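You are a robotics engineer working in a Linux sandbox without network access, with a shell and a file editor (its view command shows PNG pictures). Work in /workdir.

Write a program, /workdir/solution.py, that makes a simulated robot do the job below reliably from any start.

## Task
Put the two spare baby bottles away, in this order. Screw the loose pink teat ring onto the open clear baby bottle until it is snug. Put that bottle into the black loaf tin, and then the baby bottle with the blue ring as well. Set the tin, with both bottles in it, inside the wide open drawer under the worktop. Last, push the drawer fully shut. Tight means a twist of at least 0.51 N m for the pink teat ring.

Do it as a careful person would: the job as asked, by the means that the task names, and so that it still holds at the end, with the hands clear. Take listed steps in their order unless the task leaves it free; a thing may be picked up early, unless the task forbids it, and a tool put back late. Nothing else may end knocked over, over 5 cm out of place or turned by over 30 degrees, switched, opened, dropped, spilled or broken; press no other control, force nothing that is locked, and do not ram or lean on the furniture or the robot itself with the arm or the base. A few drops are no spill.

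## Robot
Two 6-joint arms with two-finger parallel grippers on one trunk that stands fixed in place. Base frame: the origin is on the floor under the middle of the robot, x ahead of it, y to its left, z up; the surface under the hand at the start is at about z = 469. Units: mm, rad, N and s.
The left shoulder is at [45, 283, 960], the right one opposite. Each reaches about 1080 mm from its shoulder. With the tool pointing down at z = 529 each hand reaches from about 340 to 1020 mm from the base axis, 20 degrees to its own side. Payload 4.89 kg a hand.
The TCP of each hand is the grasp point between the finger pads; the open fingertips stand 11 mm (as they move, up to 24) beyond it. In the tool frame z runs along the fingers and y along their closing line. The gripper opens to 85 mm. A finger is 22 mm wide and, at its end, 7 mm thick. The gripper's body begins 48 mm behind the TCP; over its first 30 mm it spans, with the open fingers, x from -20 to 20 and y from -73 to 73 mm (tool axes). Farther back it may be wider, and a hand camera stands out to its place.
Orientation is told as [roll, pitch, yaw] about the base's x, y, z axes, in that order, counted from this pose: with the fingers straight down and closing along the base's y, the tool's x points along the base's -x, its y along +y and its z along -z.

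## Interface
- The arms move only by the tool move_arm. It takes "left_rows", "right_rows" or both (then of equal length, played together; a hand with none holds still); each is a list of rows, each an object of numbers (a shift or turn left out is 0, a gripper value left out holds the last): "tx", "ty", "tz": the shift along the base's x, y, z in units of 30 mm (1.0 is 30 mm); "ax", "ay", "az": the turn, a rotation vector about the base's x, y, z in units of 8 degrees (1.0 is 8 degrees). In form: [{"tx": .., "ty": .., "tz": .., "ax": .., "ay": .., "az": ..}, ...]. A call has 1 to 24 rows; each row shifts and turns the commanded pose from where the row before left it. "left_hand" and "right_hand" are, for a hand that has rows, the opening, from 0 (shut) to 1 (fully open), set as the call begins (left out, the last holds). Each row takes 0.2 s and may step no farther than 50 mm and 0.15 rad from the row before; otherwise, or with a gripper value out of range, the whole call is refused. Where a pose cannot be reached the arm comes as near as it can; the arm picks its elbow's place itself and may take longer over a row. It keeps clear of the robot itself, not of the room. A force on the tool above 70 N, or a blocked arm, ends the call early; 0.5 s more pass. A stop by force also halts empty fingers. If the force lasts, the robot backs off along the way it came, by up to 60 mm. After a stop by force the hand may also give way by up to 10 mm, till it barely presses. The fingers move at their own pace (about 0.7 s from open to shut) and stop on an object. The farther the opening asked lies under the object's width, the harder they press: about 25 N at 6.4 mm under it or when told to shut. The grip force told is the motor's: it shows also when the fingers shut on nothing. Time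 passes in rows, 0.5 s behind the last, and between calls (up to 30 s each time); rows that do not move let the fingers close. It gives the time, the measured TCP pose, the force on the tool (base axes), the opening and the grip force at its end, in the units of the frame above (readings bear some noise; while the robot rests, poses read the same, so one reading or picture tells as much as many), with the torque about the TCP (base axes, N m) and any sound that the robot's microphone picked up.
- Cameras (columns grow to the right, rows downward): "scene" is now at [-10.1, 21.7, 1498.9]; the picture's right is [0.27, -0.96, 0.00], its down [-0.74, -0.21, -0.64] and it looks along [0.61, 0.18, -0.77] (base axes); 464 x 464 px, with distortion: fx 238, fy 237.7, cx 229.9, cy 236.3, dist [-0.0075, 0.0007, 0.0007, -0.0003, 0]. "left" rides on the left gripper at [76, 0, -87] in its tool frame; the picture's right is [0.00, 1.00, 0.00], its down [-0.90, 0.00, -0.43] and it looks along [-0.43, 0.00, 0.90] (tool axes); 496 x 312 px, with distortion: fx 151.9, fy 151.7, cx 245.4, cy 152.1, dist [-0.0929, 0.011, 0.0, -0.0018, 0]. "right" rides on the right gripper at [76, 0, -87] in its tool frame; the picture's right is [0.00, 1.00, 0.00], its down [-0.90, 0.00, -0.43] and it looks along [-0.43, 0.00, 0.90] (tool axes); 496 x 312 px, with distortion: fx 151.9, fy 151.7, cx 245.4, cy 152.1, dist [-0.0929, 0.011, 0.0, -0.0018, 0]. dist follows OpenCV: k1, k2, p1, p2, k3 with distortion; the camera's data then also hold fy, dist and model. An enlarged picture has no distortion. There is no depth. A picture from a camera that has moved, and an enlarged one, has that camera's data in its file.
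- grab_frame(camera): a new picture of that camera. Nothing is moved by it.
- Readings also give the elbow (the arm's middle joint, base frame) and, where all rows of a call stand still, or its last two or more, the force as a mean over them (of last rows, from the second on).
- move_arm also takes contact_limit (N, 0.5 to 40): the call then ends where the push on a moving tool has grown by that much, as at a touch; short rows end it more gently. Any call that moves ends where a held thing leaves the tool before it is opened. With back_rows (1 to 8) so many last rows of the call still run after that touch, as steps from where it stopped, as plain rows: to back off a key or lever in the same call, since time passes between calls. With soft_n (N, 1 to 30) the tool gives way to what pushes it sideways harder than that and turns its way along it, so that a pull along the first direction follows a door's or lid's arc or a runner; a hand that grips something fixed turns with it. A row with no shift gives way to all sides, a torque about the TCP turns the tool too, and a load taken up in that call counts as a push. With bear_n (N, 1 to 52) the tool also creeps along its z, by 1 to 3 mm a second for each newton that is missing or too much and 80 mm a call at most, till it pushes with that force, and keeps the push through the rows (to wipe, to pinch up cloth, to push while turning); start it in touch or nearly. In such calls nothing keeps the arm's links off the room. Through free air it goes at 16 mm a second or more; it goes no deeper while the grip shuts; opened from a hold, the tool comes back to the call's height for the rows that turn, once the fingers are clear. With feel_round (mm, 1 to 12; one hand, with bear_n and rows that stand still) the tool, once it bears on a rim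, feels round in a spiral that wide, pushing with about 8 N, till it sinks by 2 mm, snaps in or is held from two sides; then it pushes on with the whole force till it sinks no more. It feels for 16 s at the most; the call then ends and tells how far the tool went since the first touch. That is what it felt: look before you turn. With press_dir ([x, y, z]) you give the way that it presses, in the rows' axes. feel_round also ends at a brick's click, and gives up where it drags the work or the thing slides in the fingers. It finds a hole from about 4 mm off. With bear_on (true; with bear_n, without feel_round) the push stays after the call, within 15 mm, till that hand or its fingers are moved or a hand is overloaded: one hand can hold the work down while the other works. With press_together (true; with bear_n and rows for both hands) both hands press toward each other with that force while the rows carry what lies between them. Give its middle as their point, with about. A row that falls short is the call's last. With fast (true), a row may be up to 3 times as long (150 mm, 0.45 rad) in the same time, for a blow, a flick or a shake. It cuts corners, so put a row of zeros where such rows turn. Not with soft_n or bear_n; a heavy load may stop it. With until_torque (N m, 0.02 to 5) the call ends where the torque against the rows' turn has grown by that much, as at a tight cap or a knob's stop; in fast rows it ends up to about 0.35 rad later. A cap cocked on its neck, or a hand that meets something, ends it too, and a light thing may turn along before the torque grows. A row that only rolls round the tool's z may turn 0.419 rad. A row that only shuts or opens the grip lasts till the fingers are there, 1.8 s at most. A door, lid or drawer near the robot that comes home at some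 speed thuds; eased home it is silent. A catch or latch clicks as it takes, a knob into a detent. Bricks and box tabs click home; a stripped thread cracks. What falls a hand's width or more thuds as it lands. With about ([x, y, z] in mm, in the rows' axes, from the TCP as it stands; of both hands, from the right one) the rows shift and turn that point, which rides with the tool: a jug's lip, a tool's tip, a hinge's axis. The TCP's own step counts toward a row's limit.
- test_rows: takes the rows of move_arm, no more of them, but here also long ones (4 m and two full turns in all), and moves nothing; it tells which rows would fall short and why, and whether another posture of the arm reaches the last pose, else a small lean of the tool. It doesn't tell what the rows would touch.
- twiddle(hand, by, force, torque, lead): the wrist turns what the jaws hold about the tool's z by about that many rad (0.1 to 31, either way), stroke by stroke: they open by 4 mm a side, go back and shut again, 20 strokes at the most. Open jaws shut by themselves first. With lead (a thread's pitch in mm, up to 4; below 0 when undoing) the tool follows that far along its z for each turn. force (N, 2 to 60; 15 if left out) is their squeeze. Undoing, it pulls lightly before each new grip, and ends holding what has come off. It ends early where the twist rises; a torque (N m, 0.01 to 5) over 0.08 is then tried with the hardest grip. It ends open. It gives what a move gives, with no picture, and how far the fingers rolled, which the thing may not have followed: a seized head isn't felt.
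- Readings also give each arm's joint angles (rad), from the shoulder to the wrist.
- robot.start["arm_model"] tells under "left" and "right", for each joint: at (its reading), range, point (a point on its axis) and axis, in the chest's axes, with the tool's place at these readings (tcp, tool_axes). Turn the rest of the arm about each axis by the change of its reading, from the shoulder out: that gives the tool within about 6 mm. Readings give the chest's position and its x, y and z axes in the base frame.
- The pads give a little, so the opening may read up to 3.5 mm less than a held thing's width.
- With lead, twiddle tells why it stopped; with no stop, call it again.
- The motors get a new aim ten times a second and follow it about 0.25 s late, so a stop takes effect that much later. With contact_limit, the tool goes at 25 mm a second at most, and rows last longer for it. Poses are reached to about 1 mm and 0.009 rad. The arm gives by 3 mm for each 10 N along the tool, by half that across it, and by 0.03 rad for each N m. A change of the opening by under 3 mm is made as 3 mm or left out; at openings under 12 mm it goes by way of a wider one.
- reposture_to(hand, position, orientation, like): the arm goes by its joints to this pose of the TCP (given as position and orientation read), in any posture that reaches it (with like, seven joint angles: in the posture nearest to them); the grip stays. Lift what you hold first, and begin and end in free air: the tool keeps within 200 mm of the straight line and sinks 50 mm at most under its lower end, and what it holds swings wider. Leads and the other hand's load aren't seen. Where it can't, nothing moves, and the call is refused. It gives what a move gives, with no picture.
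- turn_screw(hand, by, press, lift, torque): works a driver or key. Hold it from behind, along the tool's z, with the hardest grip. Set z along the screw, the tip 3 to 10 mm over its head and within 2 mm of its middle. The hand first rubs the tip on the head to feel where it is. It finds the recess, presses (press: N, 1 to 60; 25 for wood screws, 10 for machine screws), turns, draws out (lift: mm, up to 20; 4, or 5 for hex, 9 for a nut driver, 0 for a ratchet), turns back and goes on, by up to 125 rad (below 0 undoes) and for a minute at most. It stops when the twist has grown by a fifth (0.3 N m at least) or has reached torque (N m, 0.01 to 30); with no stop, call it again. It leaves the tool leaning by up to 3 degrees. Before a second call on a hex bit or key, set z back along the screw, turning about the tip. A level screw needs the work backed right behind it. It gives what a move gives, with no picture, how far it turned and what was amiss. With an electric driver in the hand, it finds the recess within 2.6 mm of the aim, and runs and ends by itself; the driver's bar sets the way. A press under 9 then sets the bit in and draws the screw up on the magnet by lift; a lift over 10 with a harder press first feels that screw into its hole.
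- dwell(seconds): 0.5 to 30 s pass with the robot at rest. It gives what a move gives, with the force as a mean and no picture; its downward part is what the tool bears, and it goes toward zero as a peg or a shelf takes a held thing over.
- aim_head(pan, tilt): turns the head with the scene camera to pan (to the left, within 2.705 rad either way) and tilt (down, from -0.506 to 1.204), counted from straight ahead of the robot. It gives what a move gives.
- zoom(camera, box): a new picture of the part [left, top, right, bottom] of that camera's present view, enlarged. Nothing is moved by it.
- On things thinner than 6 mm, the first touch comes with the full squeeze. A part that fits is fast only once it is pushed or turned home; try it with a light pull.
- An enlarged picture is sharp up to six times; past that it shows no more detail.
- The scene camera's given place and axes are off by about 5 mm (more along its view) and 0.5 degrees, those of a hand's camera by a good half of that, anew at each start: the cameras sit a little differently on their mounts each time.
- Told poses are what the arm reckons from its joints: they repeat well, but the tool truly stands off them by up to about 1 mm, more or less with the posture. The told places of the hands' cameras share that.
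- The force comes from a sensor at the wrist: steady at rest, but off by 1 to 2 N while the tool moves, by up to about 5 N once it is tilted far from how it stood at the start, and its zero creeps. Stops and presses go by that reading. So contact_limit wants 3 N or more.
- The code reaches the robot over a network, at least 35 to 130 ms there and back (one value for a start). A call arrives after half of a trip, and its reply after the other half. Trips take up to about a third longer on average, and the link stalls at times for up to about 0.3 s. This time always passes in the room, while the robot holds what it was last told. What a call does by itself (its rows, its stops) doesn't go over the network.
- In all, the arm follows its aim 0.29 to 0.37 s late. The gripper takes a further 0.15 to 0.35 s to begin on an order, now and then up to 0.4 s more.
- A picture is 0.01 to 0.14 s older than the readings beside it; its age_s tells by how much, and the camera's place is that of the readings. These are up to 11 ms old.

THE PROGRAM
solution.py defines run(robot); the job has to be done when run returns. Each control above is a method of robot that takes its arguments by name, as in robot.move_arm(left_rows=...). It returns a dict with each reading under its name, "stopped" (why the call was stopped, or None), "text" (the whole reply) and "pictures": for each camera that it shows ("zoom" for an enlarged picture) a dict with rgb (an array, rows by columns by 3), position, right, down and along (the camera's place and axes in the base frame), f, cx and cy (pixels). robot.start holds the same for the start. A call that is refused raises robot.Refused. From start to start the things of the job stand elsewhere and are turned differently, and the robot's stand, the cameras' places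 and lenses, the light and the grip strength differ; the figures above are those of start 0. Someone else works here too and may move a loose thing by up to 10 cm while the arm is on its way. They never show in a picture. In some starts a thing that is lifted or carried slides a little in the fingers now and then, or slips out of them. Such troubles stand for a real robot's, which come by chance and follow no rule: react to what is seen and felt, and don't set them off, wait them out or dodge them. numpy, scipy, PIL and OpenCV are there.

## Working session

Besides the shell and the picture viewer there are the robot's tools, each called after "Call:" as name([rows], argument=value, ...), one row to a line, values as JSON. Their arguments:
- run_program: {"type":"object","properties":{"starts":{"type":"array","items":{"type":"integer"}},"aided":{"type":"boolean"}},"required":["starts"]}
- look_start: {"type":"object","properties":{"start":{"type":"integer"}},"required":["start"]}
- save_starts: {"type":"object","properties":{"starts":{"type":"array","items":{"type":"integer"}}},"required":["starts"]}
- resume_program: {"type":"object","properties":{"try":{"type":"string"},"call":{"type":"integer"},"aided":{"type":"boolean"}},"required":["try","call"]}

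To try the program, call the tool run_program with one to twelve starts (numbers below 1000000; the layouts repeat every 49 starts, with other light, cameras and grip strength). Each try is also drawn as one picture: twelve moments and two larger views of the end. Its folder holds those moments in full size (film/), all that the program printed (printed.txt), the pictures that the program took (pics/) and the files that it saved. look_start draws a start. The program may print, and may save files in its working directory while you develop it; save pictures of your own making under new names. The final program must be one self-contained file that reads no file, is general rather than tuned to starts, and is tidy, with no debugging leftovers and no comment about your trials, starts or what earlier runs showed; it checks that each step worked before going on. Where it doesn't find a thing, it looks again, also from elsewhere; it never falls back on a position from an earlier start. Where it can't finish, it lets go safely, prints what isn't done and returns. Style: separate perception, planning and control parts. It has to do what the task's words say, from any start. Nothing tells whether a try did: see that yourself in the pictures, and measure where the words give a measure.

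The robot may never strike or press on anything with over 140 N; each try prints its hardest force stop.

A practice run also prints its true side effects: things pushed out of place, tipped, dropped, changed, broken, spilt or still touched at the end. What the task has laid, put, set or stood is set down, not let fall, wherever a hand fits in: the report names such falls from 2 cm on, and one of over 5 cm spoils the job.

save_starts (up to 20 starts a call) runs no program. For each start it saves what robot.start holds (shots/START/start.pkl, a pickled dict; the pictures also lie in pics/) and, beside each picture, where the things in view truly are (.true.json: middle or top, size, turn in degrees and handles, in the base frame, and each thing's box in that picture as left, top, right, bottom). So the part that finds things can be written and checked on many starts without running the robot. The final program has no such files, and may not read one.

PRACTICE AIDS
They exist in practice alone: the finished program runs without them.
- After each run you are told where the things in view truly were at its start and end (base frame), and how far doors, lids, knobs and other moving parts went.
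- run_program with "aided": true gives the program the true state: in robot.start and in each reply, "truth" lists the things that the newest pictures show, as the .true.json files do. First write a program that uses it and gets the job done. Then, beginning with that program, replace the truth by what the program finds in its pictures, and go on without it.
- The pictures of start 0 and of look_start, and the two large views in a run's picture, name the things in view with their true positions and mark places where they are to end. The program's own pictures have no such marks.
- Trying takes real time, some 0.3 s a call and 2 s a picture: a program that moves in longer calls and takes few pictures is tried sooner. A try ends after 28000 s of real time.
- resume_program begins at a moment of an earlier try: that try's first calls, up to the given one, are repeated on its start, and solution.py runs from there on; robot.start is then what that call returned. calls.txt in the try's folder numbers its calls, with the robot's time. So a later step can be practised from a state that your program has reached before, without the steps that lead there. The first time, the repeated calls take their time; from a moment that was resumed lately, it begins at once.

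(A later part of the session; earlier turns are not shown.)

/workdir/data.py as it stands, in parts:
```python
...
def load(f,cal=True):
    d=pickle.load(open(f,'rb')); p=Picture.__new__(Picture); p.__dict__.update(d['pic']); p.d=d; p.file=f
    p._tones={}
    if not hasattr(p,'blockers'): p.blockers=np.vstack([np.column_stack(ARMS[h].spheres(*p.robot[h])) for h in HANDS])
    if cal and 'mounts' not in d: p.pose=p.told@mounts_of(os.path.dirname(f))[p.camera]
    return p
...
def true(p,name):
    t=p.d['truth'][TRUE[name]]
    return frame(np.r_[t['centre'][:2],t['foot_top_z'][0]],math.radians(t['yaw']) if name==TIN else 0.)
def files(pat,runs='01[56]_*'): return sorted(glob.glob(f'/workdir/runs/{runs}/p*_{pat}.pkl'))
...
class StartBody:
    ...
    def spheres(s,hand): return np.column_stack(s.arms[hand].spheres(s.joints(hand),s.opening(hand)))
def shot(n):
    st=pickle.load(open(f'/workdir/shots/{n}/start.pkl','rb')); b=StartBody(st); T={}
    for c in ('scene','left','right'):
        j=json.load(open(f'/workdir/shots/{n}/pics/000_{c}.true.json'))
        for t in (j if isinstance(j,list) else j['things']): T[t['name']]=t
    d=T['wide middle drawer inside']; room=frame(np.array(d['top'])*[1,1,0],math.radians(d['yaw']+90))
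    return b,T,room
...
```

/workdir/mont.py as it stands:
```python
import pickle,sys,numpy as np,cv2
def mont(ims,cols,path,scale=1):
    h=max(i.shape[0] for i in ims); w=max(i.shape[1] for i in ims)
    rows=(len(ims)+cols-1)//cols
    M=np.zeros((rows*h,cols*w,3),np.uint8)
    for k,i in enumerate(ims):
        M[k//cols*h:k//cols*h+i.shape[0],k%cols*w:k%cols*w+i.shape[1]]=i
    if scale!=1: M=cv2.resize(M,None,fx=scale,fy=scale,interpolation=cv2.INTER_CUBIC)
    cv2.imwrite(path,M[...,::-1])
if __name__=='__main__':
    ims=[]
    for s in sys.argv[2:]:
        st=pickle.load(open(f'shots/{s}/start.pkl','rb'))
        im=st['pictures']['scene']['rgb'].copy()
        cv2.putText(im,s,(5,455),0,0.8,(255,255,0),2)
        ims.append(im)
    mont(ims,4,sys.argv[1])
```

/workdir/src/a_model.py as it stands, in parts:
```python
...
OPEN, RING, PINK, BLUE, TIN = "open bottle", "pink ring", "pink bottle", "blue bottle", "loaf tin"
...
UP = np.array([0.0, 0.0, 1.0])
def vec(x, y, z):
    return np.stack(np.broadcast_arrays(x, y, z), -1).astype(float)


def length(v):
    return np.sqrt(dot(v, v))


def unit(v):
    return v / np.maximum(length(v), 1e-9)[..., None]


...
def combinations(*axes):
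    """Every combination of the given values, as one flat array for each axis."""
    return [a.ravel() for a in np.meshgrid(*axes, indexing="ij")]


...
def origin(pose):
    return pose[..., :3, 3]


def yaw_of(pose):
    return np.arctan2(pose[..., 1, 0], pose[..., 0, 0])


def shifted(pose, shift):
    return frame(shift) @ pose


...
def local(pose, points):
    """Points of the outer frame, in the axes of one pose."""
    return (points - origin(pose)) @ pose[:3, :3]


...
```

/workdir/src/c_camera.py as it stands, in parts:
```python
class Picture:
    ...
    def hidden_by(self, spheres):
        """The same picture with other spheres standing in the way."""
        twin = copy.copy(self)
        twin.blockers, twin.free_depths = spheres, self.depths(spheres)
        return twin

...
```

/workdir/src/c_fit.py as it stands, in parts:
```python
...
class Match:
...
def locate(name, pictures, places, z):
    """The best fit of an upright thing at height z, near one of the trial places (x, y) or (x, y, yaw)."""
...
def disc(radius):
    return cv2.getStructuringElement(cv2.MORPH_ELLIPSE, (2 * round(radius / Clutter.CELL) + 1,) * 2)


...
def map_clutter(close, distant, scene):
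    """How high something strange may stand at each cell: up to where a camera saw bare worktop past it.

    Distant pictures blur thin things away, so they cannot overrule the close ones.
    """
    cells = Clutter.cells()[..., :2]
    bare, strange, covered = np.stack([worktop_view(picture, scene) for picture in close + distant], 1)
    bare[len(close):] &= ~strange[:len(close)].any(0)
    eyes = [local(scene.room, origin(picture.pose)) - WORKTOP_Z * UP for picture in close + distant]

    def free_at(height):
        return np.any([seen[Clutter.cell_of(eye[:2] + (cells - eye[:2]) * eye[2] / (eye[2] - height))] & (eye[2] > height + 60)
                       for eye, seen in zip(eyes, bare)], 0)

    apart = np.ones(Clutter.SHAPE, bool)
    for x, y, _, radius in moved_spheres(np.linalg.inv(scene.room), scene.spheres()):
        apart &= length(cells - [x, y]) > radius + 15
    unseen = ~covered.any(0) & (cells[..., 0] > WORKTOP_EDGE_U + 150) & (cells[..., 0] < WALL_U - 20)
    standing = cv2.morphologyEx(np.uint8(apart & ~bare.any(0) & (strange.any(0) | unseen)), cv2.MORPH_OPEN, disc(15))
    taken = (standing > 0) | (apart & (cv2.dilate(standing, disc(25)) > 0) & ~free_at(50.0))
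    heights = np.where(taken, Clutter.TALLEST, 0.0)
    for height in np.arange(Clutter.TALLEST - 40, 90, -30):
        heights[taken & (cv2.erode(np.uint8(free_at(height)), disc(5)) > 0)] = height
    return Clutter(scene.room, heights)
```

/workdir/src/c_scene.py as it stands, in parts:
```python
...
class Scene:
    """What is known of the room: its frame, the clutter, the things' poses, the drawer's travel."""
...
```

View /workdir/view/a.png

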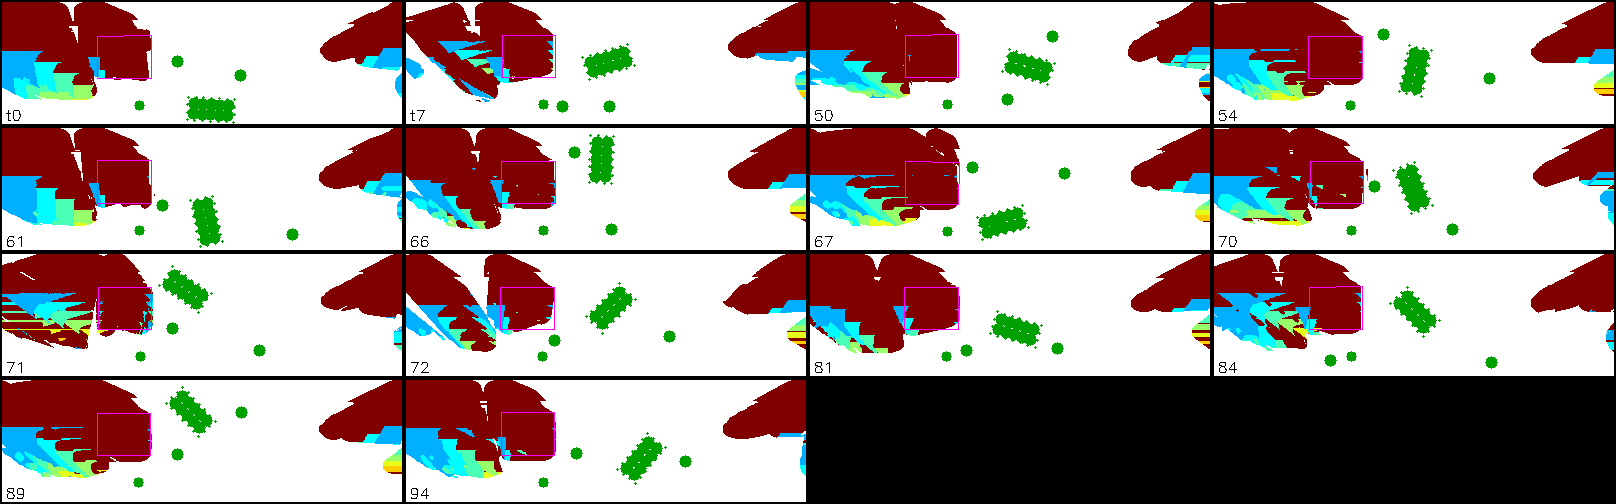

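```bash
cd /workdir && python3 - <<'E'
s=open('src/c_fit.py').read()
s=s.replace('''    taken = (standing > 0) | (apart & (cv2.dilate(standing, disc(25)) > 0) & ~free_at(50.0))
''','''    overhanging = apart & (cv2.dilate(standing, disc(25)) > 0) & ~free_at(50.0)
    taken = cv2.morphologyEx(standing | overhanging, cv2.MORPH_OPEN, disc(5)) > 0
''')
open('src/c_fit.py','w').write(s)
E
cat > t_q.py <<'E'
from data import *
rng=np.random.default_rng(1)
def grid(pose,name,reach,dy=.3):
    st=8. if name==TIN else 5.
    dx,dyy=combinations(*[np.arange(-reach,reach+1,st)]*2); P=(np.c_[dx,dyy]+origin(pose)[:2])[np.hypot(dx,dyy)<=reach]
    if name==TIN:
        i,y=combinations(np.arange(len(P)),yaw_of(pose)+np.arange(-dy,dy+.01,.1)); P=np.c_[P[i],y]
    return P
for name,tag in [(OPEN,'openbottle'),(RING,'pinkring'),(PINK,'pinkbottle'),(BLUE,'bluebottle'),(TIN,'loaftin')][int(sys.argv[1])::2]:
    R=[]
    for f in files('inspect_'+tag):
        p=load(f); T=true(p,name)
        others=Scene(None,None,p.d['things']).spheres([name]); p=p.hidden_by(np.vstack([p.blockers,others]))
        a=rng.uniform(0,6.3); near=shifted(T,vec(np.cos(a),np.sin(a),0)*rng.uniform(0,25))
        t=time.time(); m=locate(name,[p],grid(near,name,35),T[2,3]); t=time.time()-t
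        w=locate(name,[p],grid(shifted(T,vec(np.cos(a),np.sin(a),0)*75),name,35),T[2,3])
        dip=math.degrees(math.asin(-unit(origin(T)+60*UP-origin(p.pose))[2]))
        R.append((length(origin(m.pose)-origin(T)),m.quality,m.seen,w.quality,w.seen,length(origin(w.pose)-origin(T)),t))
        if R[-1][0]>6 or m.quality<.25 or w.quality>.25: print('  ',f[18:32],f[-25:-4],np.round(R[-1][:6],2),round(dip),'moved',round(length(origin(p.d['things'][name])-origin(T))))
    R=np.array(R); print(name,len(R),'err',np.percentile(R[:,0],[50,90,100]).round(1),'q',np.percentile(R[:,1],[0,10,50]).round(2),'seen',np.percentile(R[:,2],[0,10,50]).round(2),'false',np.percentile(R[:,3],[50,90,100]).round(2),'t',R[:,6].mean().round(2),flush=True)
E
export OMP_NUM_THREADS=1; python3 t_q.py 0 > /tmp/a.txt 2>&1 & python3 t_q.py 1 > /tmp/b.txt 2>&1; wait; cat /tmp/a.txt /tmp/b.txt | cut -c1-150
```

```text
   start0/p008_in 08_inspect_openbottle [ 3.6   0.55  1.    0.28  0.8  40.26] 35 moved 0
   start0/p014_in 14_inspect_openbottle [1.53 0.21 1.   0.3  1.   1.85] -1 moved 0
   start50/p012_i 12_inspect_openbottle [12.21  0.25  1.    0.21  0.84 81.79] 13 moved 1
   start54/p008_i 08_inspect_openbottle [ 4.78  0.58  1.    0.31  1.   23.92] 34 moved 0
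   start54/p009_i 09_inspect_openbottle [ 2.9   0.45  0.71  0.31  0.65 23.2 ] 29 moved 73
   start54/p012_i 12_inspect_openbottle [ 7.91  0.4   1.    0.28  0.73 53.52] 24 moved 0
   start54/p015_i 15_inspect_openbottle [16.68  0.51  1.    0.13  0.77 46.3 ] 26 moved 2
   start54/p018_i 18_inspect_openbottle [ 2.42  0.52  1.    0.49  1.   37.99] 0 moved 0
   start54/p025_i 25_inspect_openbottle [3.16 0.59 1.   0.44 1.   7.29] 32 moved 0
   start54/p032_i 32_inspect_openbottle [ 5.73  0.25  1.    0.42  1.   28.56] 12 moved 0
   start61/p013_i 13_inspect_openbottle [ 1.46  0.51  1.    0.37  1.   19.54] 12 moved 0
   start61/p018_i 18_inspect_openbottle [ 1.96  0.69  1.    0.37  0.8  39.12] 32 moved 0
   start66/p014_i 14_inspect_openbottle [ 1.96  0.34  1.    0.29  1.   55.38] 32 moved 0
   start70/p012_i 12_inspect_openbottle [ 0.82  0.43  1.    0.37  1.   48.28] 12 moved 0
   start70/p018_i 18_inspect_openbottle [4.3620e+01 3.2000e-01 1.0000e+00 5.0000e-02 8.5000e-01 1.1708e+02] -1 moved 0
   start71/p009_i 09_inspect_openbottle [ 2.88  0.37  0.68  0.49  0.39 17.03] 20 moved 85
   start72/p015_i 15_inspect_openbottle [  6.45   0.4    1.     0.33   0.8  106.08] 0 moved 0
   start81/p009_i 09_inspect_openbottle [ 0.87  0.52  1.    0.29  1.   32.17] 11 moved 0
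   start84/p009_i 09_inspect_openbottle [ 2.02  0.57  1.    0.3   1.   48.05] 13 moved 0
   start84/p014_i 14_inspect_openbottle [ 2.96  0.68  1.    0.29  0.8  39.25] 32 moved 0
   start89/p009_i 09_inspect_openbottle [ 4.79  0.4   1.    0.25  1.   31.38] 12 moved 0
   start94/p009_i 09_inspect_openbottle [ 1.28  0.56  1.    0.25  1.   13.41] 13 moved 0
   start94/p014_i 14_inspect_openbottle [ 2.37  0.53  1.    0.27  0.78 44.22] 32 moved 0
open bottle 84 err [ 2.3  5.5 43.6] q [0.21 0.33 0.5 ] seen [0.68 1.   1.  ] false [0.08 0.31 0.49] t 0.12
   start72/p029_i 29_inspect_pinkbottle [1.8  0.54 1.   0.53 1.   6.14] 33 moved 1
   start94/p025_i 25_inspect_pinkbottle [ 5.46  0.57  1.    0.28  1.   42.28] 20 moved 0
   start94/p029_i 29_inspect_pinkbottle [ 3.73  0.62  1.    0.64  1.   16.44] 20 moved 1
pink bottle 58 err [1.2 2.5 5.5] q [0.52 0.53 0.55] seen [1. 1. 1.] false [0.09 0.16 0.64] t 0.07
   start0/p031_in /p031_inspect_loaftin [ 1.37  0.49  0.67  0.27  0.7  28.47] 55 moved 0
   start0/p034_in /p034_inspect_loaftin [ 0.19  0.58  0.73  0.47  0.49 80.2 ] 58 moved 0
   start0/p035_in /p035_inspect_loaftin [ 1.4   0.5   0.7   0.28  0.6  41.26] 47 moved 0
   start0/p036_in /p036_inspect_loaftin [ 6.43  0.46  0.7   0.26  0.67 16.66] 49 moved 1
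   start7/p017_in /p017_inspect_loaftin [25.65  0.35  1.    0.37  1.   26.  ] 34 moved 0
   start7/p018_in /p018_inspect_loaftin [ 3.41  0.5   0.95  0.36  0.99 45.55] 17 moved 0
   start7/p025_in /p025_inspect_loaftin [ 2.8   0.5   0.73  0.33  0.68 17.67] 45 moved 0
   start7/p031_in /p031_inspect_loaftin [ 6.14  0.46  0.69  0.5   0.41 30.54] 49 moved 0
   start7/p034_in /p034_inspect_loaftin [ 3.15  0.54  0.77  0.39  0.68 14.78] 57 moved 0
   start50/p034_i /p034_inspect_loaftin [ 4.87  0.5   0.65  0.27  0.53 20.65] 47 moved 0
   start50/p038_i /p038_inspect_loaftin [ 3.42  0.56  0.75  0.33  0.63 23.61] 58 moved 0
   start50/p039_i /p039_inspect_loaftin [ 3.83  0.45  0.7   0.27  0.6  43.11] 47 moved 0
   start50/p041_i /p041_inspect_loaftin [ 4.23  0.5   0.7   0.36  0.49 73.62] 47 moved 1
   start54/p061_i /p061_inspect_loaftin [ 6.39  0.41  0.67  0.26  0.73 30.78] 46 moved 0
   start54/p062_i /p062_inspect_loaftin [ 5.15  0.48  0.69  0.29  0.61 25.86] 47 moved 0
   start54/p064_i /p064_inspect_loaftin [14.71  0.4   0.71  0.2   0.58 29.07] 48 moved 3
   start61/p031_i /p031_inspect_loaftin [2.299e+01 5.400e-01 4.700e-01 2.000e-02 4.900e-01 7.198e+01] 73 moved 0
   start61/p042_i /p042_inspect_loaftin [1.94 0.4  0.73 0.34 0.67 6.37] 46 moved 0
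   start66/p024_i /p024_inspect_loaftin [ 7.73  0.49  1.    0.17  0.8  62.2 ] 39 moved 0
   start66/p025_i /p025_inspect_loaftin [ 7.96  0.51  0.9   0.23  0.75 38.48] 38 moved 0
   start66/p028_i /p028_inspect_loaftin [7.66 0.54 0.94 0.34 0.94 9.57] 38 moved 2
   start66/p033_i /p033_inspect_loaftin [ 3.06  0.48  0.51  0.48  0.5  48.17] 54 moved 0
   start66/p040_i /p040_inspect_loaftin [ 2.1   0.61  0.64  0.32  0.67 63.86] 55 moved 0
   start66/p045_i /p045_inspect_loaftin [ 3.21  0.44  0.67  0.3   0.54 22.1 ] 48 moved 0
   start66/p047_i /p047_inspect_loaftin [10.44  0.34  0.7   0.19  0.59 35.78] 47 moved 2
   start67/p037_i /p037_inspect_loaftin [ 2.18  0.48  0.37  0.47  0.31 20.14] 54 moved 0
   start70/p028_i /p028_inspect_loaftin [ 6.63  0.52  0.94  0.24  0.94 52.25] 37 moved 0
   start70/p031_i /p031_inspect_loaftin [ 7.66  0.57  0.94  0.42  0.92 10.95] 37 moved 2
   start70/p043_i /p043_inspect_loaftin [ 3.73  0.61  0.65  0.35  0.68 15.47] 48 moved 0
   start70/p048_i /p048_inspect_loaftin [ 3.35  0.47  0.72  0.31  0.57 24.49] 46 moved 0
   start71/p027_i /p027_inspect_loaftin [ 2.73  0.5   1.    0.33  1.   36.29] 34 moved 0
   start71/p028_i /p028_inspect_loaftin [ 4.32  0.6   1.    0.35  1.   38.42] 18 moved 0
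   start71/p031_i /p031_inspect_loaftin [ 4.16  0.56  1.    0.35  1.   35.83] 17 moved 2
   start71/p043_i /p043_inspect_loaftin [ 2.5   0.56  0.3   0.44  0.29 52.57] 42 moved 0
   start71/p047_i /p047_inspect_loaftin [ 1.73  0.48  0.73  0.3   0.74 20.63] 57 moved 0
   start71/p048_i /p048_inspect_loaftin [ 3.7   0.39  0.7   0.27  0.67 20.86] 46 moved 0
   start72/p027_i /p027_inspect_loaftin [ 2.08  0.5   0.46  0.52  0.39 53.02] 56 moved 0
   start72/p038_i /p038_inspect_loaftin [ 3.43  0.42  0.66  0.31  0.46 84.71] 45 moved 0
   start72/p039_i /p039_inspect_loaftin [ 2.5   0.46  0.7   0.27  0.5  77.72] 47 moved 0
   start81/p027_i /p027_inspect_loaftin [ 0.29  0.5   0.42  0.42  0.39 15.73] 72 moved 0
   start81/p034_i /p034_inspect_loaftin [ 1.6   0.56  0.67  0.31  0.61 65.34] 63 moved 0
   start81/p038_i /p038_inspect_loaftin [ 1.06  0.54  0.74  0.33  0.78 30.51] 58 moved 0
   start81/p039_i /p039_inspect_loaftin [ 6.69  0.44  0.7   0.3   0.54 76.67] 47 moved 0
   start81/p041_i /p041_inspect_loaftin [ 2.24  0.46  0.69  0.29  0.56 66.49] 47 moved 2
   start84/p025_i /p025_inspect_loaftin [ 7.6   0.51  0.92  0.36  0.86 32.65] 38 moved 0
   start84/p028_i /p028_inspect_loaftin [ 7.67  0.53  0.92  0.32  0.96 20.34] 38 moved 2
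   start84/p033_i /p033_inspect_loaftin [ 1.83  0.51  0.52  0.56  0.43 27.76] 53 moved 0
   start84/p044_i /p044_inspect_loaftin [ 2.45  0.4   0.7   0.32  0.67 30.56] 48 moved 0
   start84/p047_i /p047_inspect_loaftin [ 2.08  0.5   0.69  0.32  0.7  29.19] 48 moved 2
   start89/p025_i /p025_inspect_loaftin [ 3.23  0.48  0.89  0.27  0.84 35.05] 36 moved 0
   start89/p037_i /p037_inspect_loaftin [ 6.3   0.55  0.32  0.26  0.36 27.13] 69 moved 0
   start89/p044_i /p044_inspect_loaftin [ 2.81  0.62  0.52  0.42  0.42 49.85] 43 moved 0
   start89/p049_i /p049_inspect_loaftin [ 2.5   0.47  0.7   0.28  0.63 40.82] 47 moved 0
   start89/p051_i /p051_inspect_loaftin [ 2.86  0.52  0.7   0.33  0.53 72.79] 48 moved 2
   start94/p038_i /p038_inspect_loaftin [ 2.46  0.55  0.72  0.31  0.77 40.23] 57 moved 0
   start94/p039_i /p039_inspect_loaftin [ 4.17  0.46  0.7   0.36  0.59 26.4 ] 47 moved 0
   start94/p041_i /p041_inspect_loaftin [ 4.05  0.47  0.69  0.3   0.56 68.97] 47 moved 1
loaf tin 88 err [ 3.3  7.6 25.7] q [0.34 0.41 0.49] seen [0.3  0.49 0.7 ] false [0.27 0.42 0.56] t 0.19
pink ring 31 err [0.9 2.2 3.1] q [0.62 0.62 0.67] seen [1. 1. 1.] false [0.09 0.11 0.12] t 0.08
   start71/p041_i 41_inspect_bluebottle [ 1.24  0.66  1.    0.31  1.   26.07] 21 moved 0
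   start71/p045_i 45_inspect_bluebottle [ 0.9   0.66  1.    0.41  1.   32.36] 21 moved 1
blue bottle 42 err [1.2 1.9 2.6] q [0.55 0.57 0.59] seen [1. 1. 1.] false [0.11 0.16 0.41] t 0.07
```

```bash
cd /workdir && cat > t_x.py <<'E'
from data import *
for n in range(49):
    b,T,room=shot(n)
    o=local(room,np.zeros(3)); x=local(room,vec(1000,0,0))-o; v0=o[1]+x[1]/x[0]*(443-o[0])
    f=lambda k:local(room,np.array(T[k]['centre'],float))[:2].round().astype(int)
    print(n,round(math.degrees(yaw_of(room))),o[:2].round(),'v0',round(v0),'L',local(room,b.arms['left'].base)[:2].round(),'R',local(room,b.arms['right'].base)[:2].round(),f('pink baby bottle'),f('chilled milk bottle'),f('loaf tin'),b.reading['head pan, tilt'])
E
python3 t_x.py | awk 'NR<14 || /^(17|18|22|23|32|36|40) /'; python3 t_x.py | awk '{print $2}' | sort -n | tr '\n' ' '
```

```text
0 0 [-590. -180.] v0 -180 L [-530.  240.] R [-530. -600.] [ 449 -131] [ 379 -447] [ 207 -298] [0.278, 0.88]
1 0 [-540.  -30.] v0 -30 L [-480.  390.] R [-480. -450.] [ 253 -244] [ 565 -466] [ 414 -348] [0.047, 0.831]
2 0 [-540. -230.] v0 -230 L [-480.  190.] R [-480. -650.] [415 -78] [ 216 -652] [ 425 -387] [0.18, 0.852]
3 0 [-540. -230.] v0 -230 L [-480.  190.] R [-480. -650.] [234 -60] [ 343 -530] [ 440 -320] [0.264, 0.913]
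4 0 [-540. -230.] v0 -230 L [-480.  190.] R [-480. -650.] [ 182 -115] [ 222 -500] [ 515 -357] [0.251, 0.915]
5 -45 [-390. -380.] v0 453 L [-644.  -40.] R [ -50. -634.] [ 585 -106] [ 366 -635] [ 402 -264] [-0.288, 0.972]
6 0 [-590. -180.] v0 -180 L [-530.  240.] R [-530. -600.] [ 270 -121] [ 278 -572] [ 445 -200] [0.206, 0.841]
7 0 [-590. -230.] v0 -230 L [-530.  190.] R [-530. -650.] [222 -34] [ 222 -268] [ 443 -263] [0.38, 0.941]
8 0 [-590. -230.] v0 -230 L [-530.  190.] R [-530. -650.] [ 314 -171] [ 443 -547] [ 294 -370] [0.269, 0.916]
9 0 [-540. -180.] v0 -180 L [-480.  240.] R [-480. -600.] [ 195 -160] [ 271 -490] [ 450 -371] [0.223, 0.941]
10 0 [-640. -230.] v0 -230 L [-580.  190.] R [-580. -650.] [ 330 -131] [ 246 -687] [ 305 -320] [0.188, 0.771]
11 0 [-540. -130.] v0 -130 L [-480.  290.] R [-480. -550.] [487 -98] [ 365 -596] [ 345 -272] [0.162, 0.867]
12 0 [-590. -180.] v0 -180 L [-530.  240.] R [-530. -600.] [351 -56] [ 208 -705] [ 274 -275] [0.106, 0.794]
17 -45 [-540. -130.] v0 853 L [-795.  209.] R [-201. -385.] [623 -94] [ 238 -283] [ 588 -230] [-0.415, 0.885]
18 -45 [-390. -380.] v0 453 L [-644.  -40.] R [ -50. -634.] [549 -66] [ 517 -525] [ 272 -217] [-0.258, 1.002]
22 45 [-390.  320.] v0 -512 L [-50. 575.] R [-644.  -19.] [ 368 -100] [ 257 -537] [ 564 -167] [0.18, 0.993]
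23 -45 [-590. -130.] v0 903 L [-844.  209.] R [-250. -385.] [310  -1] [ 334 -574] [ 473 -282] [-0.545, 0.873]
32 -45 [-540. -130.] v0 853 L [-795.  209.] R [-201. -385.] [260 -41] [ 271 -494] [ 366 -288] [-0.574, 0.984]
36 45 [-390.  320.] v0 -512 L [-50. 575.] R [-644.  -19.] [ 402 -127] [ 391 -235] [ 564 -243] [0.119, 1.011]
40 -45 [-390. -380.] v0 453 L [-644.  -40.] R [ -50. -634.] [ 372 -134] [ 582 -450] [ 585 -199] [-0.225, 1.012]
-45 -45 -45 -45 -45 -45 0 0 0 0 0 0 0 0 0 0 0 0 0 0 0 0 0 0 0 0 0 0 0 0 0 0 0 0 0 0 0 0 0 0 0 0 0 0 0 0 0 45 45 
```

```bash
cd /workdir && grep -h -i "twiddle" runs/016*/printed.txt | cut -c1-420 | head -5; grep -h -i -E "sank|two sides|felt|feel" runs/0*/printed.txt | cut -c1-500 | head -12; grep -h -E "PUSH|HOME" runs/016*/printed.txt | cut -c1-300 | head -8; cat src/x_lib.py | head -70
```

```text
[60 l open bottle p35 37N] [108 r open bottle p25 38N] [139 l pink ring p90 38N]     180.9 twiddle left [769.9, 254.3, 1035.7] [0.9, -0.3, -0.1] 65.2 0.1 ['fingers rolled: 4.346', 'strokes: 4', 'stopped: the twist at the wrist rose to the torque asked for']
[248 l open bottle p35 25N] [287 l open bottle p25 25N] [320 r pink ring p90 25N]     358.7 twiddle right [633.2, -244.1, 1036.2] [-0.3, 0.0, -0.9] 64.8 0.1 ['fingers rolled: 4.608', 'strokes: 4', 'stopped: the twist at the wrist rose to the torque asked for']
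[81 l open bottle p35 35N] [119 r open bottle p25 35N] [152 l pink ring p90 36N]     192.3 twiddle left [820.9, 104.9, 1035.1] [0.2, 0.1, -0.5] 64.3 0.2 ['fingers rolled: 4.398', 'strokes: 4', 'stopped: the twist at the wrist rose to the torque asked for']
[50 r open bottle p55 44N] [96 l open bottle p25 44N] [128 r pink ring p90 43N]     167.5 twiddle right [795.5, -328.9, 1035.1] [0.3, 0.0, 0.1] 65.5 0.0 ['fingers rolled: 4.573', 'strokes: 4', 'stopped: the twist at the wrist rose to the torque asked for']
[57 r open bottle p45 33N] [99 l open bottle p25 34N] [130 r pink ring p90 33N]     175.1 twiddle right [392.3, -562.4, 1036.0] [-0.5, -0.6, -0.4] 64.8 0.1 ['fingers rolled: 4.468', 'strokes: 4', 'stopped: the twist at the wrist rose to the torque asked for']
feel t 75.6 left [811.2, 196.2, 1037.2] [0.0, -0.004, 0.0] F [-0.2, 0.0, 1.2] M [0.05, 0.01, 0.01] op 52.1 42.5 q [0.117, 0.717, 0.0, 0.855, 1.576, 1.571, 0.117] ['the left tool went since the first touch: [-1.3, -1.6, -7.5]', 'stopped in row 2 (left hand): it sank and bears again, or is held from two sides; the commanded pose is now the measured one']
feel t 91.5 left [811.9, 197.3, 1037.2] [-0.007, 0.006, 0.0] F [0.3, -0.9, 1.3] M [0.06, -0.03, -0.02] op 52.1 43.3 q [0.113, 0.723, 0.0, 0.845, 1.564, 1.564, 0.113] ['the left tool went since the first touch: [3.4, -1.2, -7.6]', 'stopped in row 2 (left hand): it sank and bears again, or is held from two sides; the commanded pose is now the measured one']
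feel t 107.1 left [810.5, 197.0, 1037.1] [-0.002, -0.002, 0.0] F [0.1, 0.5, 1.6] M [-0.02, -0.03, 0.0] op 52.1 42.7 q [0.117, 0.716, 0.0, 0.859, 1.576, 1.569, 0.117] ['the left tool went since the first touch: [1.0, 3.7, -7.8]', 'stopped in row 2 (left hand): it sank and bears again, or is held from two sides; the commanded pose is now the measured one']
feel t 127.8 left [812.9, 197.7, 1037.0] [-0.002, 0.012, -0.019] F [0.0, 0.7, 0.5] M [-0.09, 0.01, -0.01] op 52.1 42.5 q [0.115, 0.733, 0.0, 0.827, 1.548, 1.567, 0.096] ['the left tool went since the first touch: [-0.7, -0.7, -7.4]', 'stopped in row 2 (left hand): it sank and bears again, or is held from two sides; the commanded pose is now the measured one']
feel t 153.4 left [809.9, 195.9, 1036.5] [-0.006, -0.019, -0.019] F [6.1, 5.3, 6.7] M [0.14, -0.07, -0.04] op 52.1 42.2 q [0.117, 0.702, 0.0, 0.888, 1.611, 1.567, 0.098] ['the left tool went since the first touch: [2.9, -3.7, -8.5]']
[225 r pink bottle p60 37N] [273 r blue bottle p45 38N] [317 r loaf tin p68 38N] PUSH -15 PUSH -14     407.6 move_arm right [674.8, 29.4, 674.7] [-0.7, 0.1, 2.4] 0.0 30.6 ['heard: click']
HOME True 420.6
PUSH -15     546.0 move_arm left [725.1, -18.0, 674.8] [-1.5, 1.6, 0.6] 0.0 20.0 ['heard: click']
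HOME True 420.7
[232 r pink bottle p60 36N] [276 r blue bottle p75 35N] [320 l loaf tin p68 35N] PUSH -15 PUSH -14     398.9 move_arm left [724.5, 179.5, 673.6] [-0.5, -1.0, 0.3] 0.0 25.5 ['heard: click']
HOME True 419.4
[211 r loaf tin p68 44N] [255 r pink bottle p45 44N] [306 r blue bottle p75 43N] [346 r loaf tin p68 44N] PUSH -13     403.4 move_arm right [613.6, -341.9, 674.4] [0.0, -1.5, 1.4] 0.0 35.6 ['heard: click']
HOME True 420.3
import math, time, pickle
import numpy as np, cv2
from scipy.spatial.transform import Rotation as Rot
VERB=False
EX,EY,EZ=np.eye(3)
R0=np.diag([-1.,1.,-1.])
def rv(v): return Rot.from_rotvec(v).as_matrix()
def lg(R): return Rot.from_matrix(R).as_rotvec()
def rz(a): return rv([0,0,a])
def tool(az,pitch,flip=False):
    """az: heading of fingers, pitch below horizontal (rad)."""
    R=rz(az)@rv([0,-(math.pi/2-pitch),0])@R0
    return R@rz(math.pi) if flip else R
class X:
    def __init__(s,robot):
        s.r=robot; s.last=robot.start; s.cmd={}; s.T={}
        s.note(robot.start)
        for h in ('left','right'): s.sync(h)
    def note(s,r):
        for t in r.get('truth',[]): s.T[t['name']]=t
        if 'left_position' in r: s.last=r
        return r
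    def pose(s,h):
        return np.array(s.last[h+'_position'],float), Rot.from_euler('xyz',s.last[h+'_orientation']).as_matrix()@R0
    def sync(s,h): s.cmd[h]=s.pose(h)
    def rows(s,h,p,R,step,rstep,n=None):
        p0,Ra=s.cmd[h]; d=np.array(p,float)-p0; w=lg(R@Ra.T)
        n=n or max(1,math.ceil(np.linalg.norm(d)/step),math.ceil(np.linalg.norm(w)/rstep))
        return n,d/n,w/n
    def go(s,h,p=None,R=None,step=40,rstep=0.12,grip=None,still=0,**kw):
        p=s.cmd[h][0] if p is None else np.array(p,float); R=s.cmd[h][1] if R is None else R
        n,d,w=s.rows(h,p,R,step,rstep)
        row=dict(tx=d[0]/30,ty=d[1]/30,tz=d[2]/30,ax=w[0]/math.radians(8),ay=w[1]/math.radians(8),az=w[2]/math.radians(8))
        rows=[{k:float(v) for k,v in row.items()}]*n+[{'tx':0.0}]*still
        while rows:
            a={h+'_rows':rows[:24]}; rows=rows[24:]
            if grip is not None: a[h+'_hand']=grip
            r=s.note(s.r.move_arm(**a,**kw))
            if r['stopped']:
                VERB and print('STOP',h,r['stopped'][:90]); s.sync(h); return r
        s.cmd[h]=(p,R)
        if 'bear_n' in kw or 'soft_n' in kw: s.sync(h)
        return r
    def grip(s,h,g,**kw):
        return s.note(s.r.move_arm(**{h+'_rows':[{'tx':0.0}],h+'_hand':g},**kw))
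    def rest(s,t=0.5): return s.note(s.r.dwell(seconds=t))
    def show(s,tag,h):
        r=s.last
        known=('clock','left_','right_','chest','head pan','left joints','right joints')
        extra=[l for l in r['text'].split('\n') if not l.startswith(known)]
        print(tag,'t',r['clock'],h,r[h+'_position'],r[h+'_orientation'],'F',r[h+'_wrist_force'],'M',r[h+'_moment'],'op',r[h+'_opening'],r[h+'_finger_force'],'q',r[h+'_joint angles'],extra)
    def pic(s,c):
        return s.note(s.r.grab_frame(camera=c))['pictures'][c]
    def cam(s,c):
        if c=='scene': return s.scene
        p,R=s.pose(c); m=s.r.start['pictures'][c]
        return dict(position=p+R@[76.5,0,-87],right=R@[0,1,0],down=R@[-.902,0,-.4316],along=R@[-.4316,0,.902],f=m['f'],cx=m['cx'],cy=m['cy'],rgb=m['rgb'])
    def head(s,pan,tilt):
        s.note(s.r.aim_head(pan=pan,tilt=tilt)); s.scene=s.pic('scene')
    def zoom(s,c,P,half):
        m=s.cam(c); d=np.array(P,float)-m['position']; z=d@m['along']
        u=m['cx']+m['f']*(d@m['right'])/z; v=m['cy']+m['f']*(d@m['down'])/z
        H,W=m['rgb'].shape[:2]; hv=min(max(m['f']*half/z,H/12),H/2.4); hu=hv*W/H
        u=np.clip(u,hu,W-hu); v=np.clip(v,hv,H-hv)
        return s.note(s.r.zoom(camera=c,box=[int(u-hu),int(v-hv),int(u+hu),int(v+hv)]))['pictures']['zoom']
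    def tr(s,n):
        t=s.T[n]; return np.array(t.get('centre',t.get('top')),float)
B,C,TIN,RING,DR='pink baby bottle','chilled milk bottle','loaf tin','pink teat ring','wide middle drawer inside'
```

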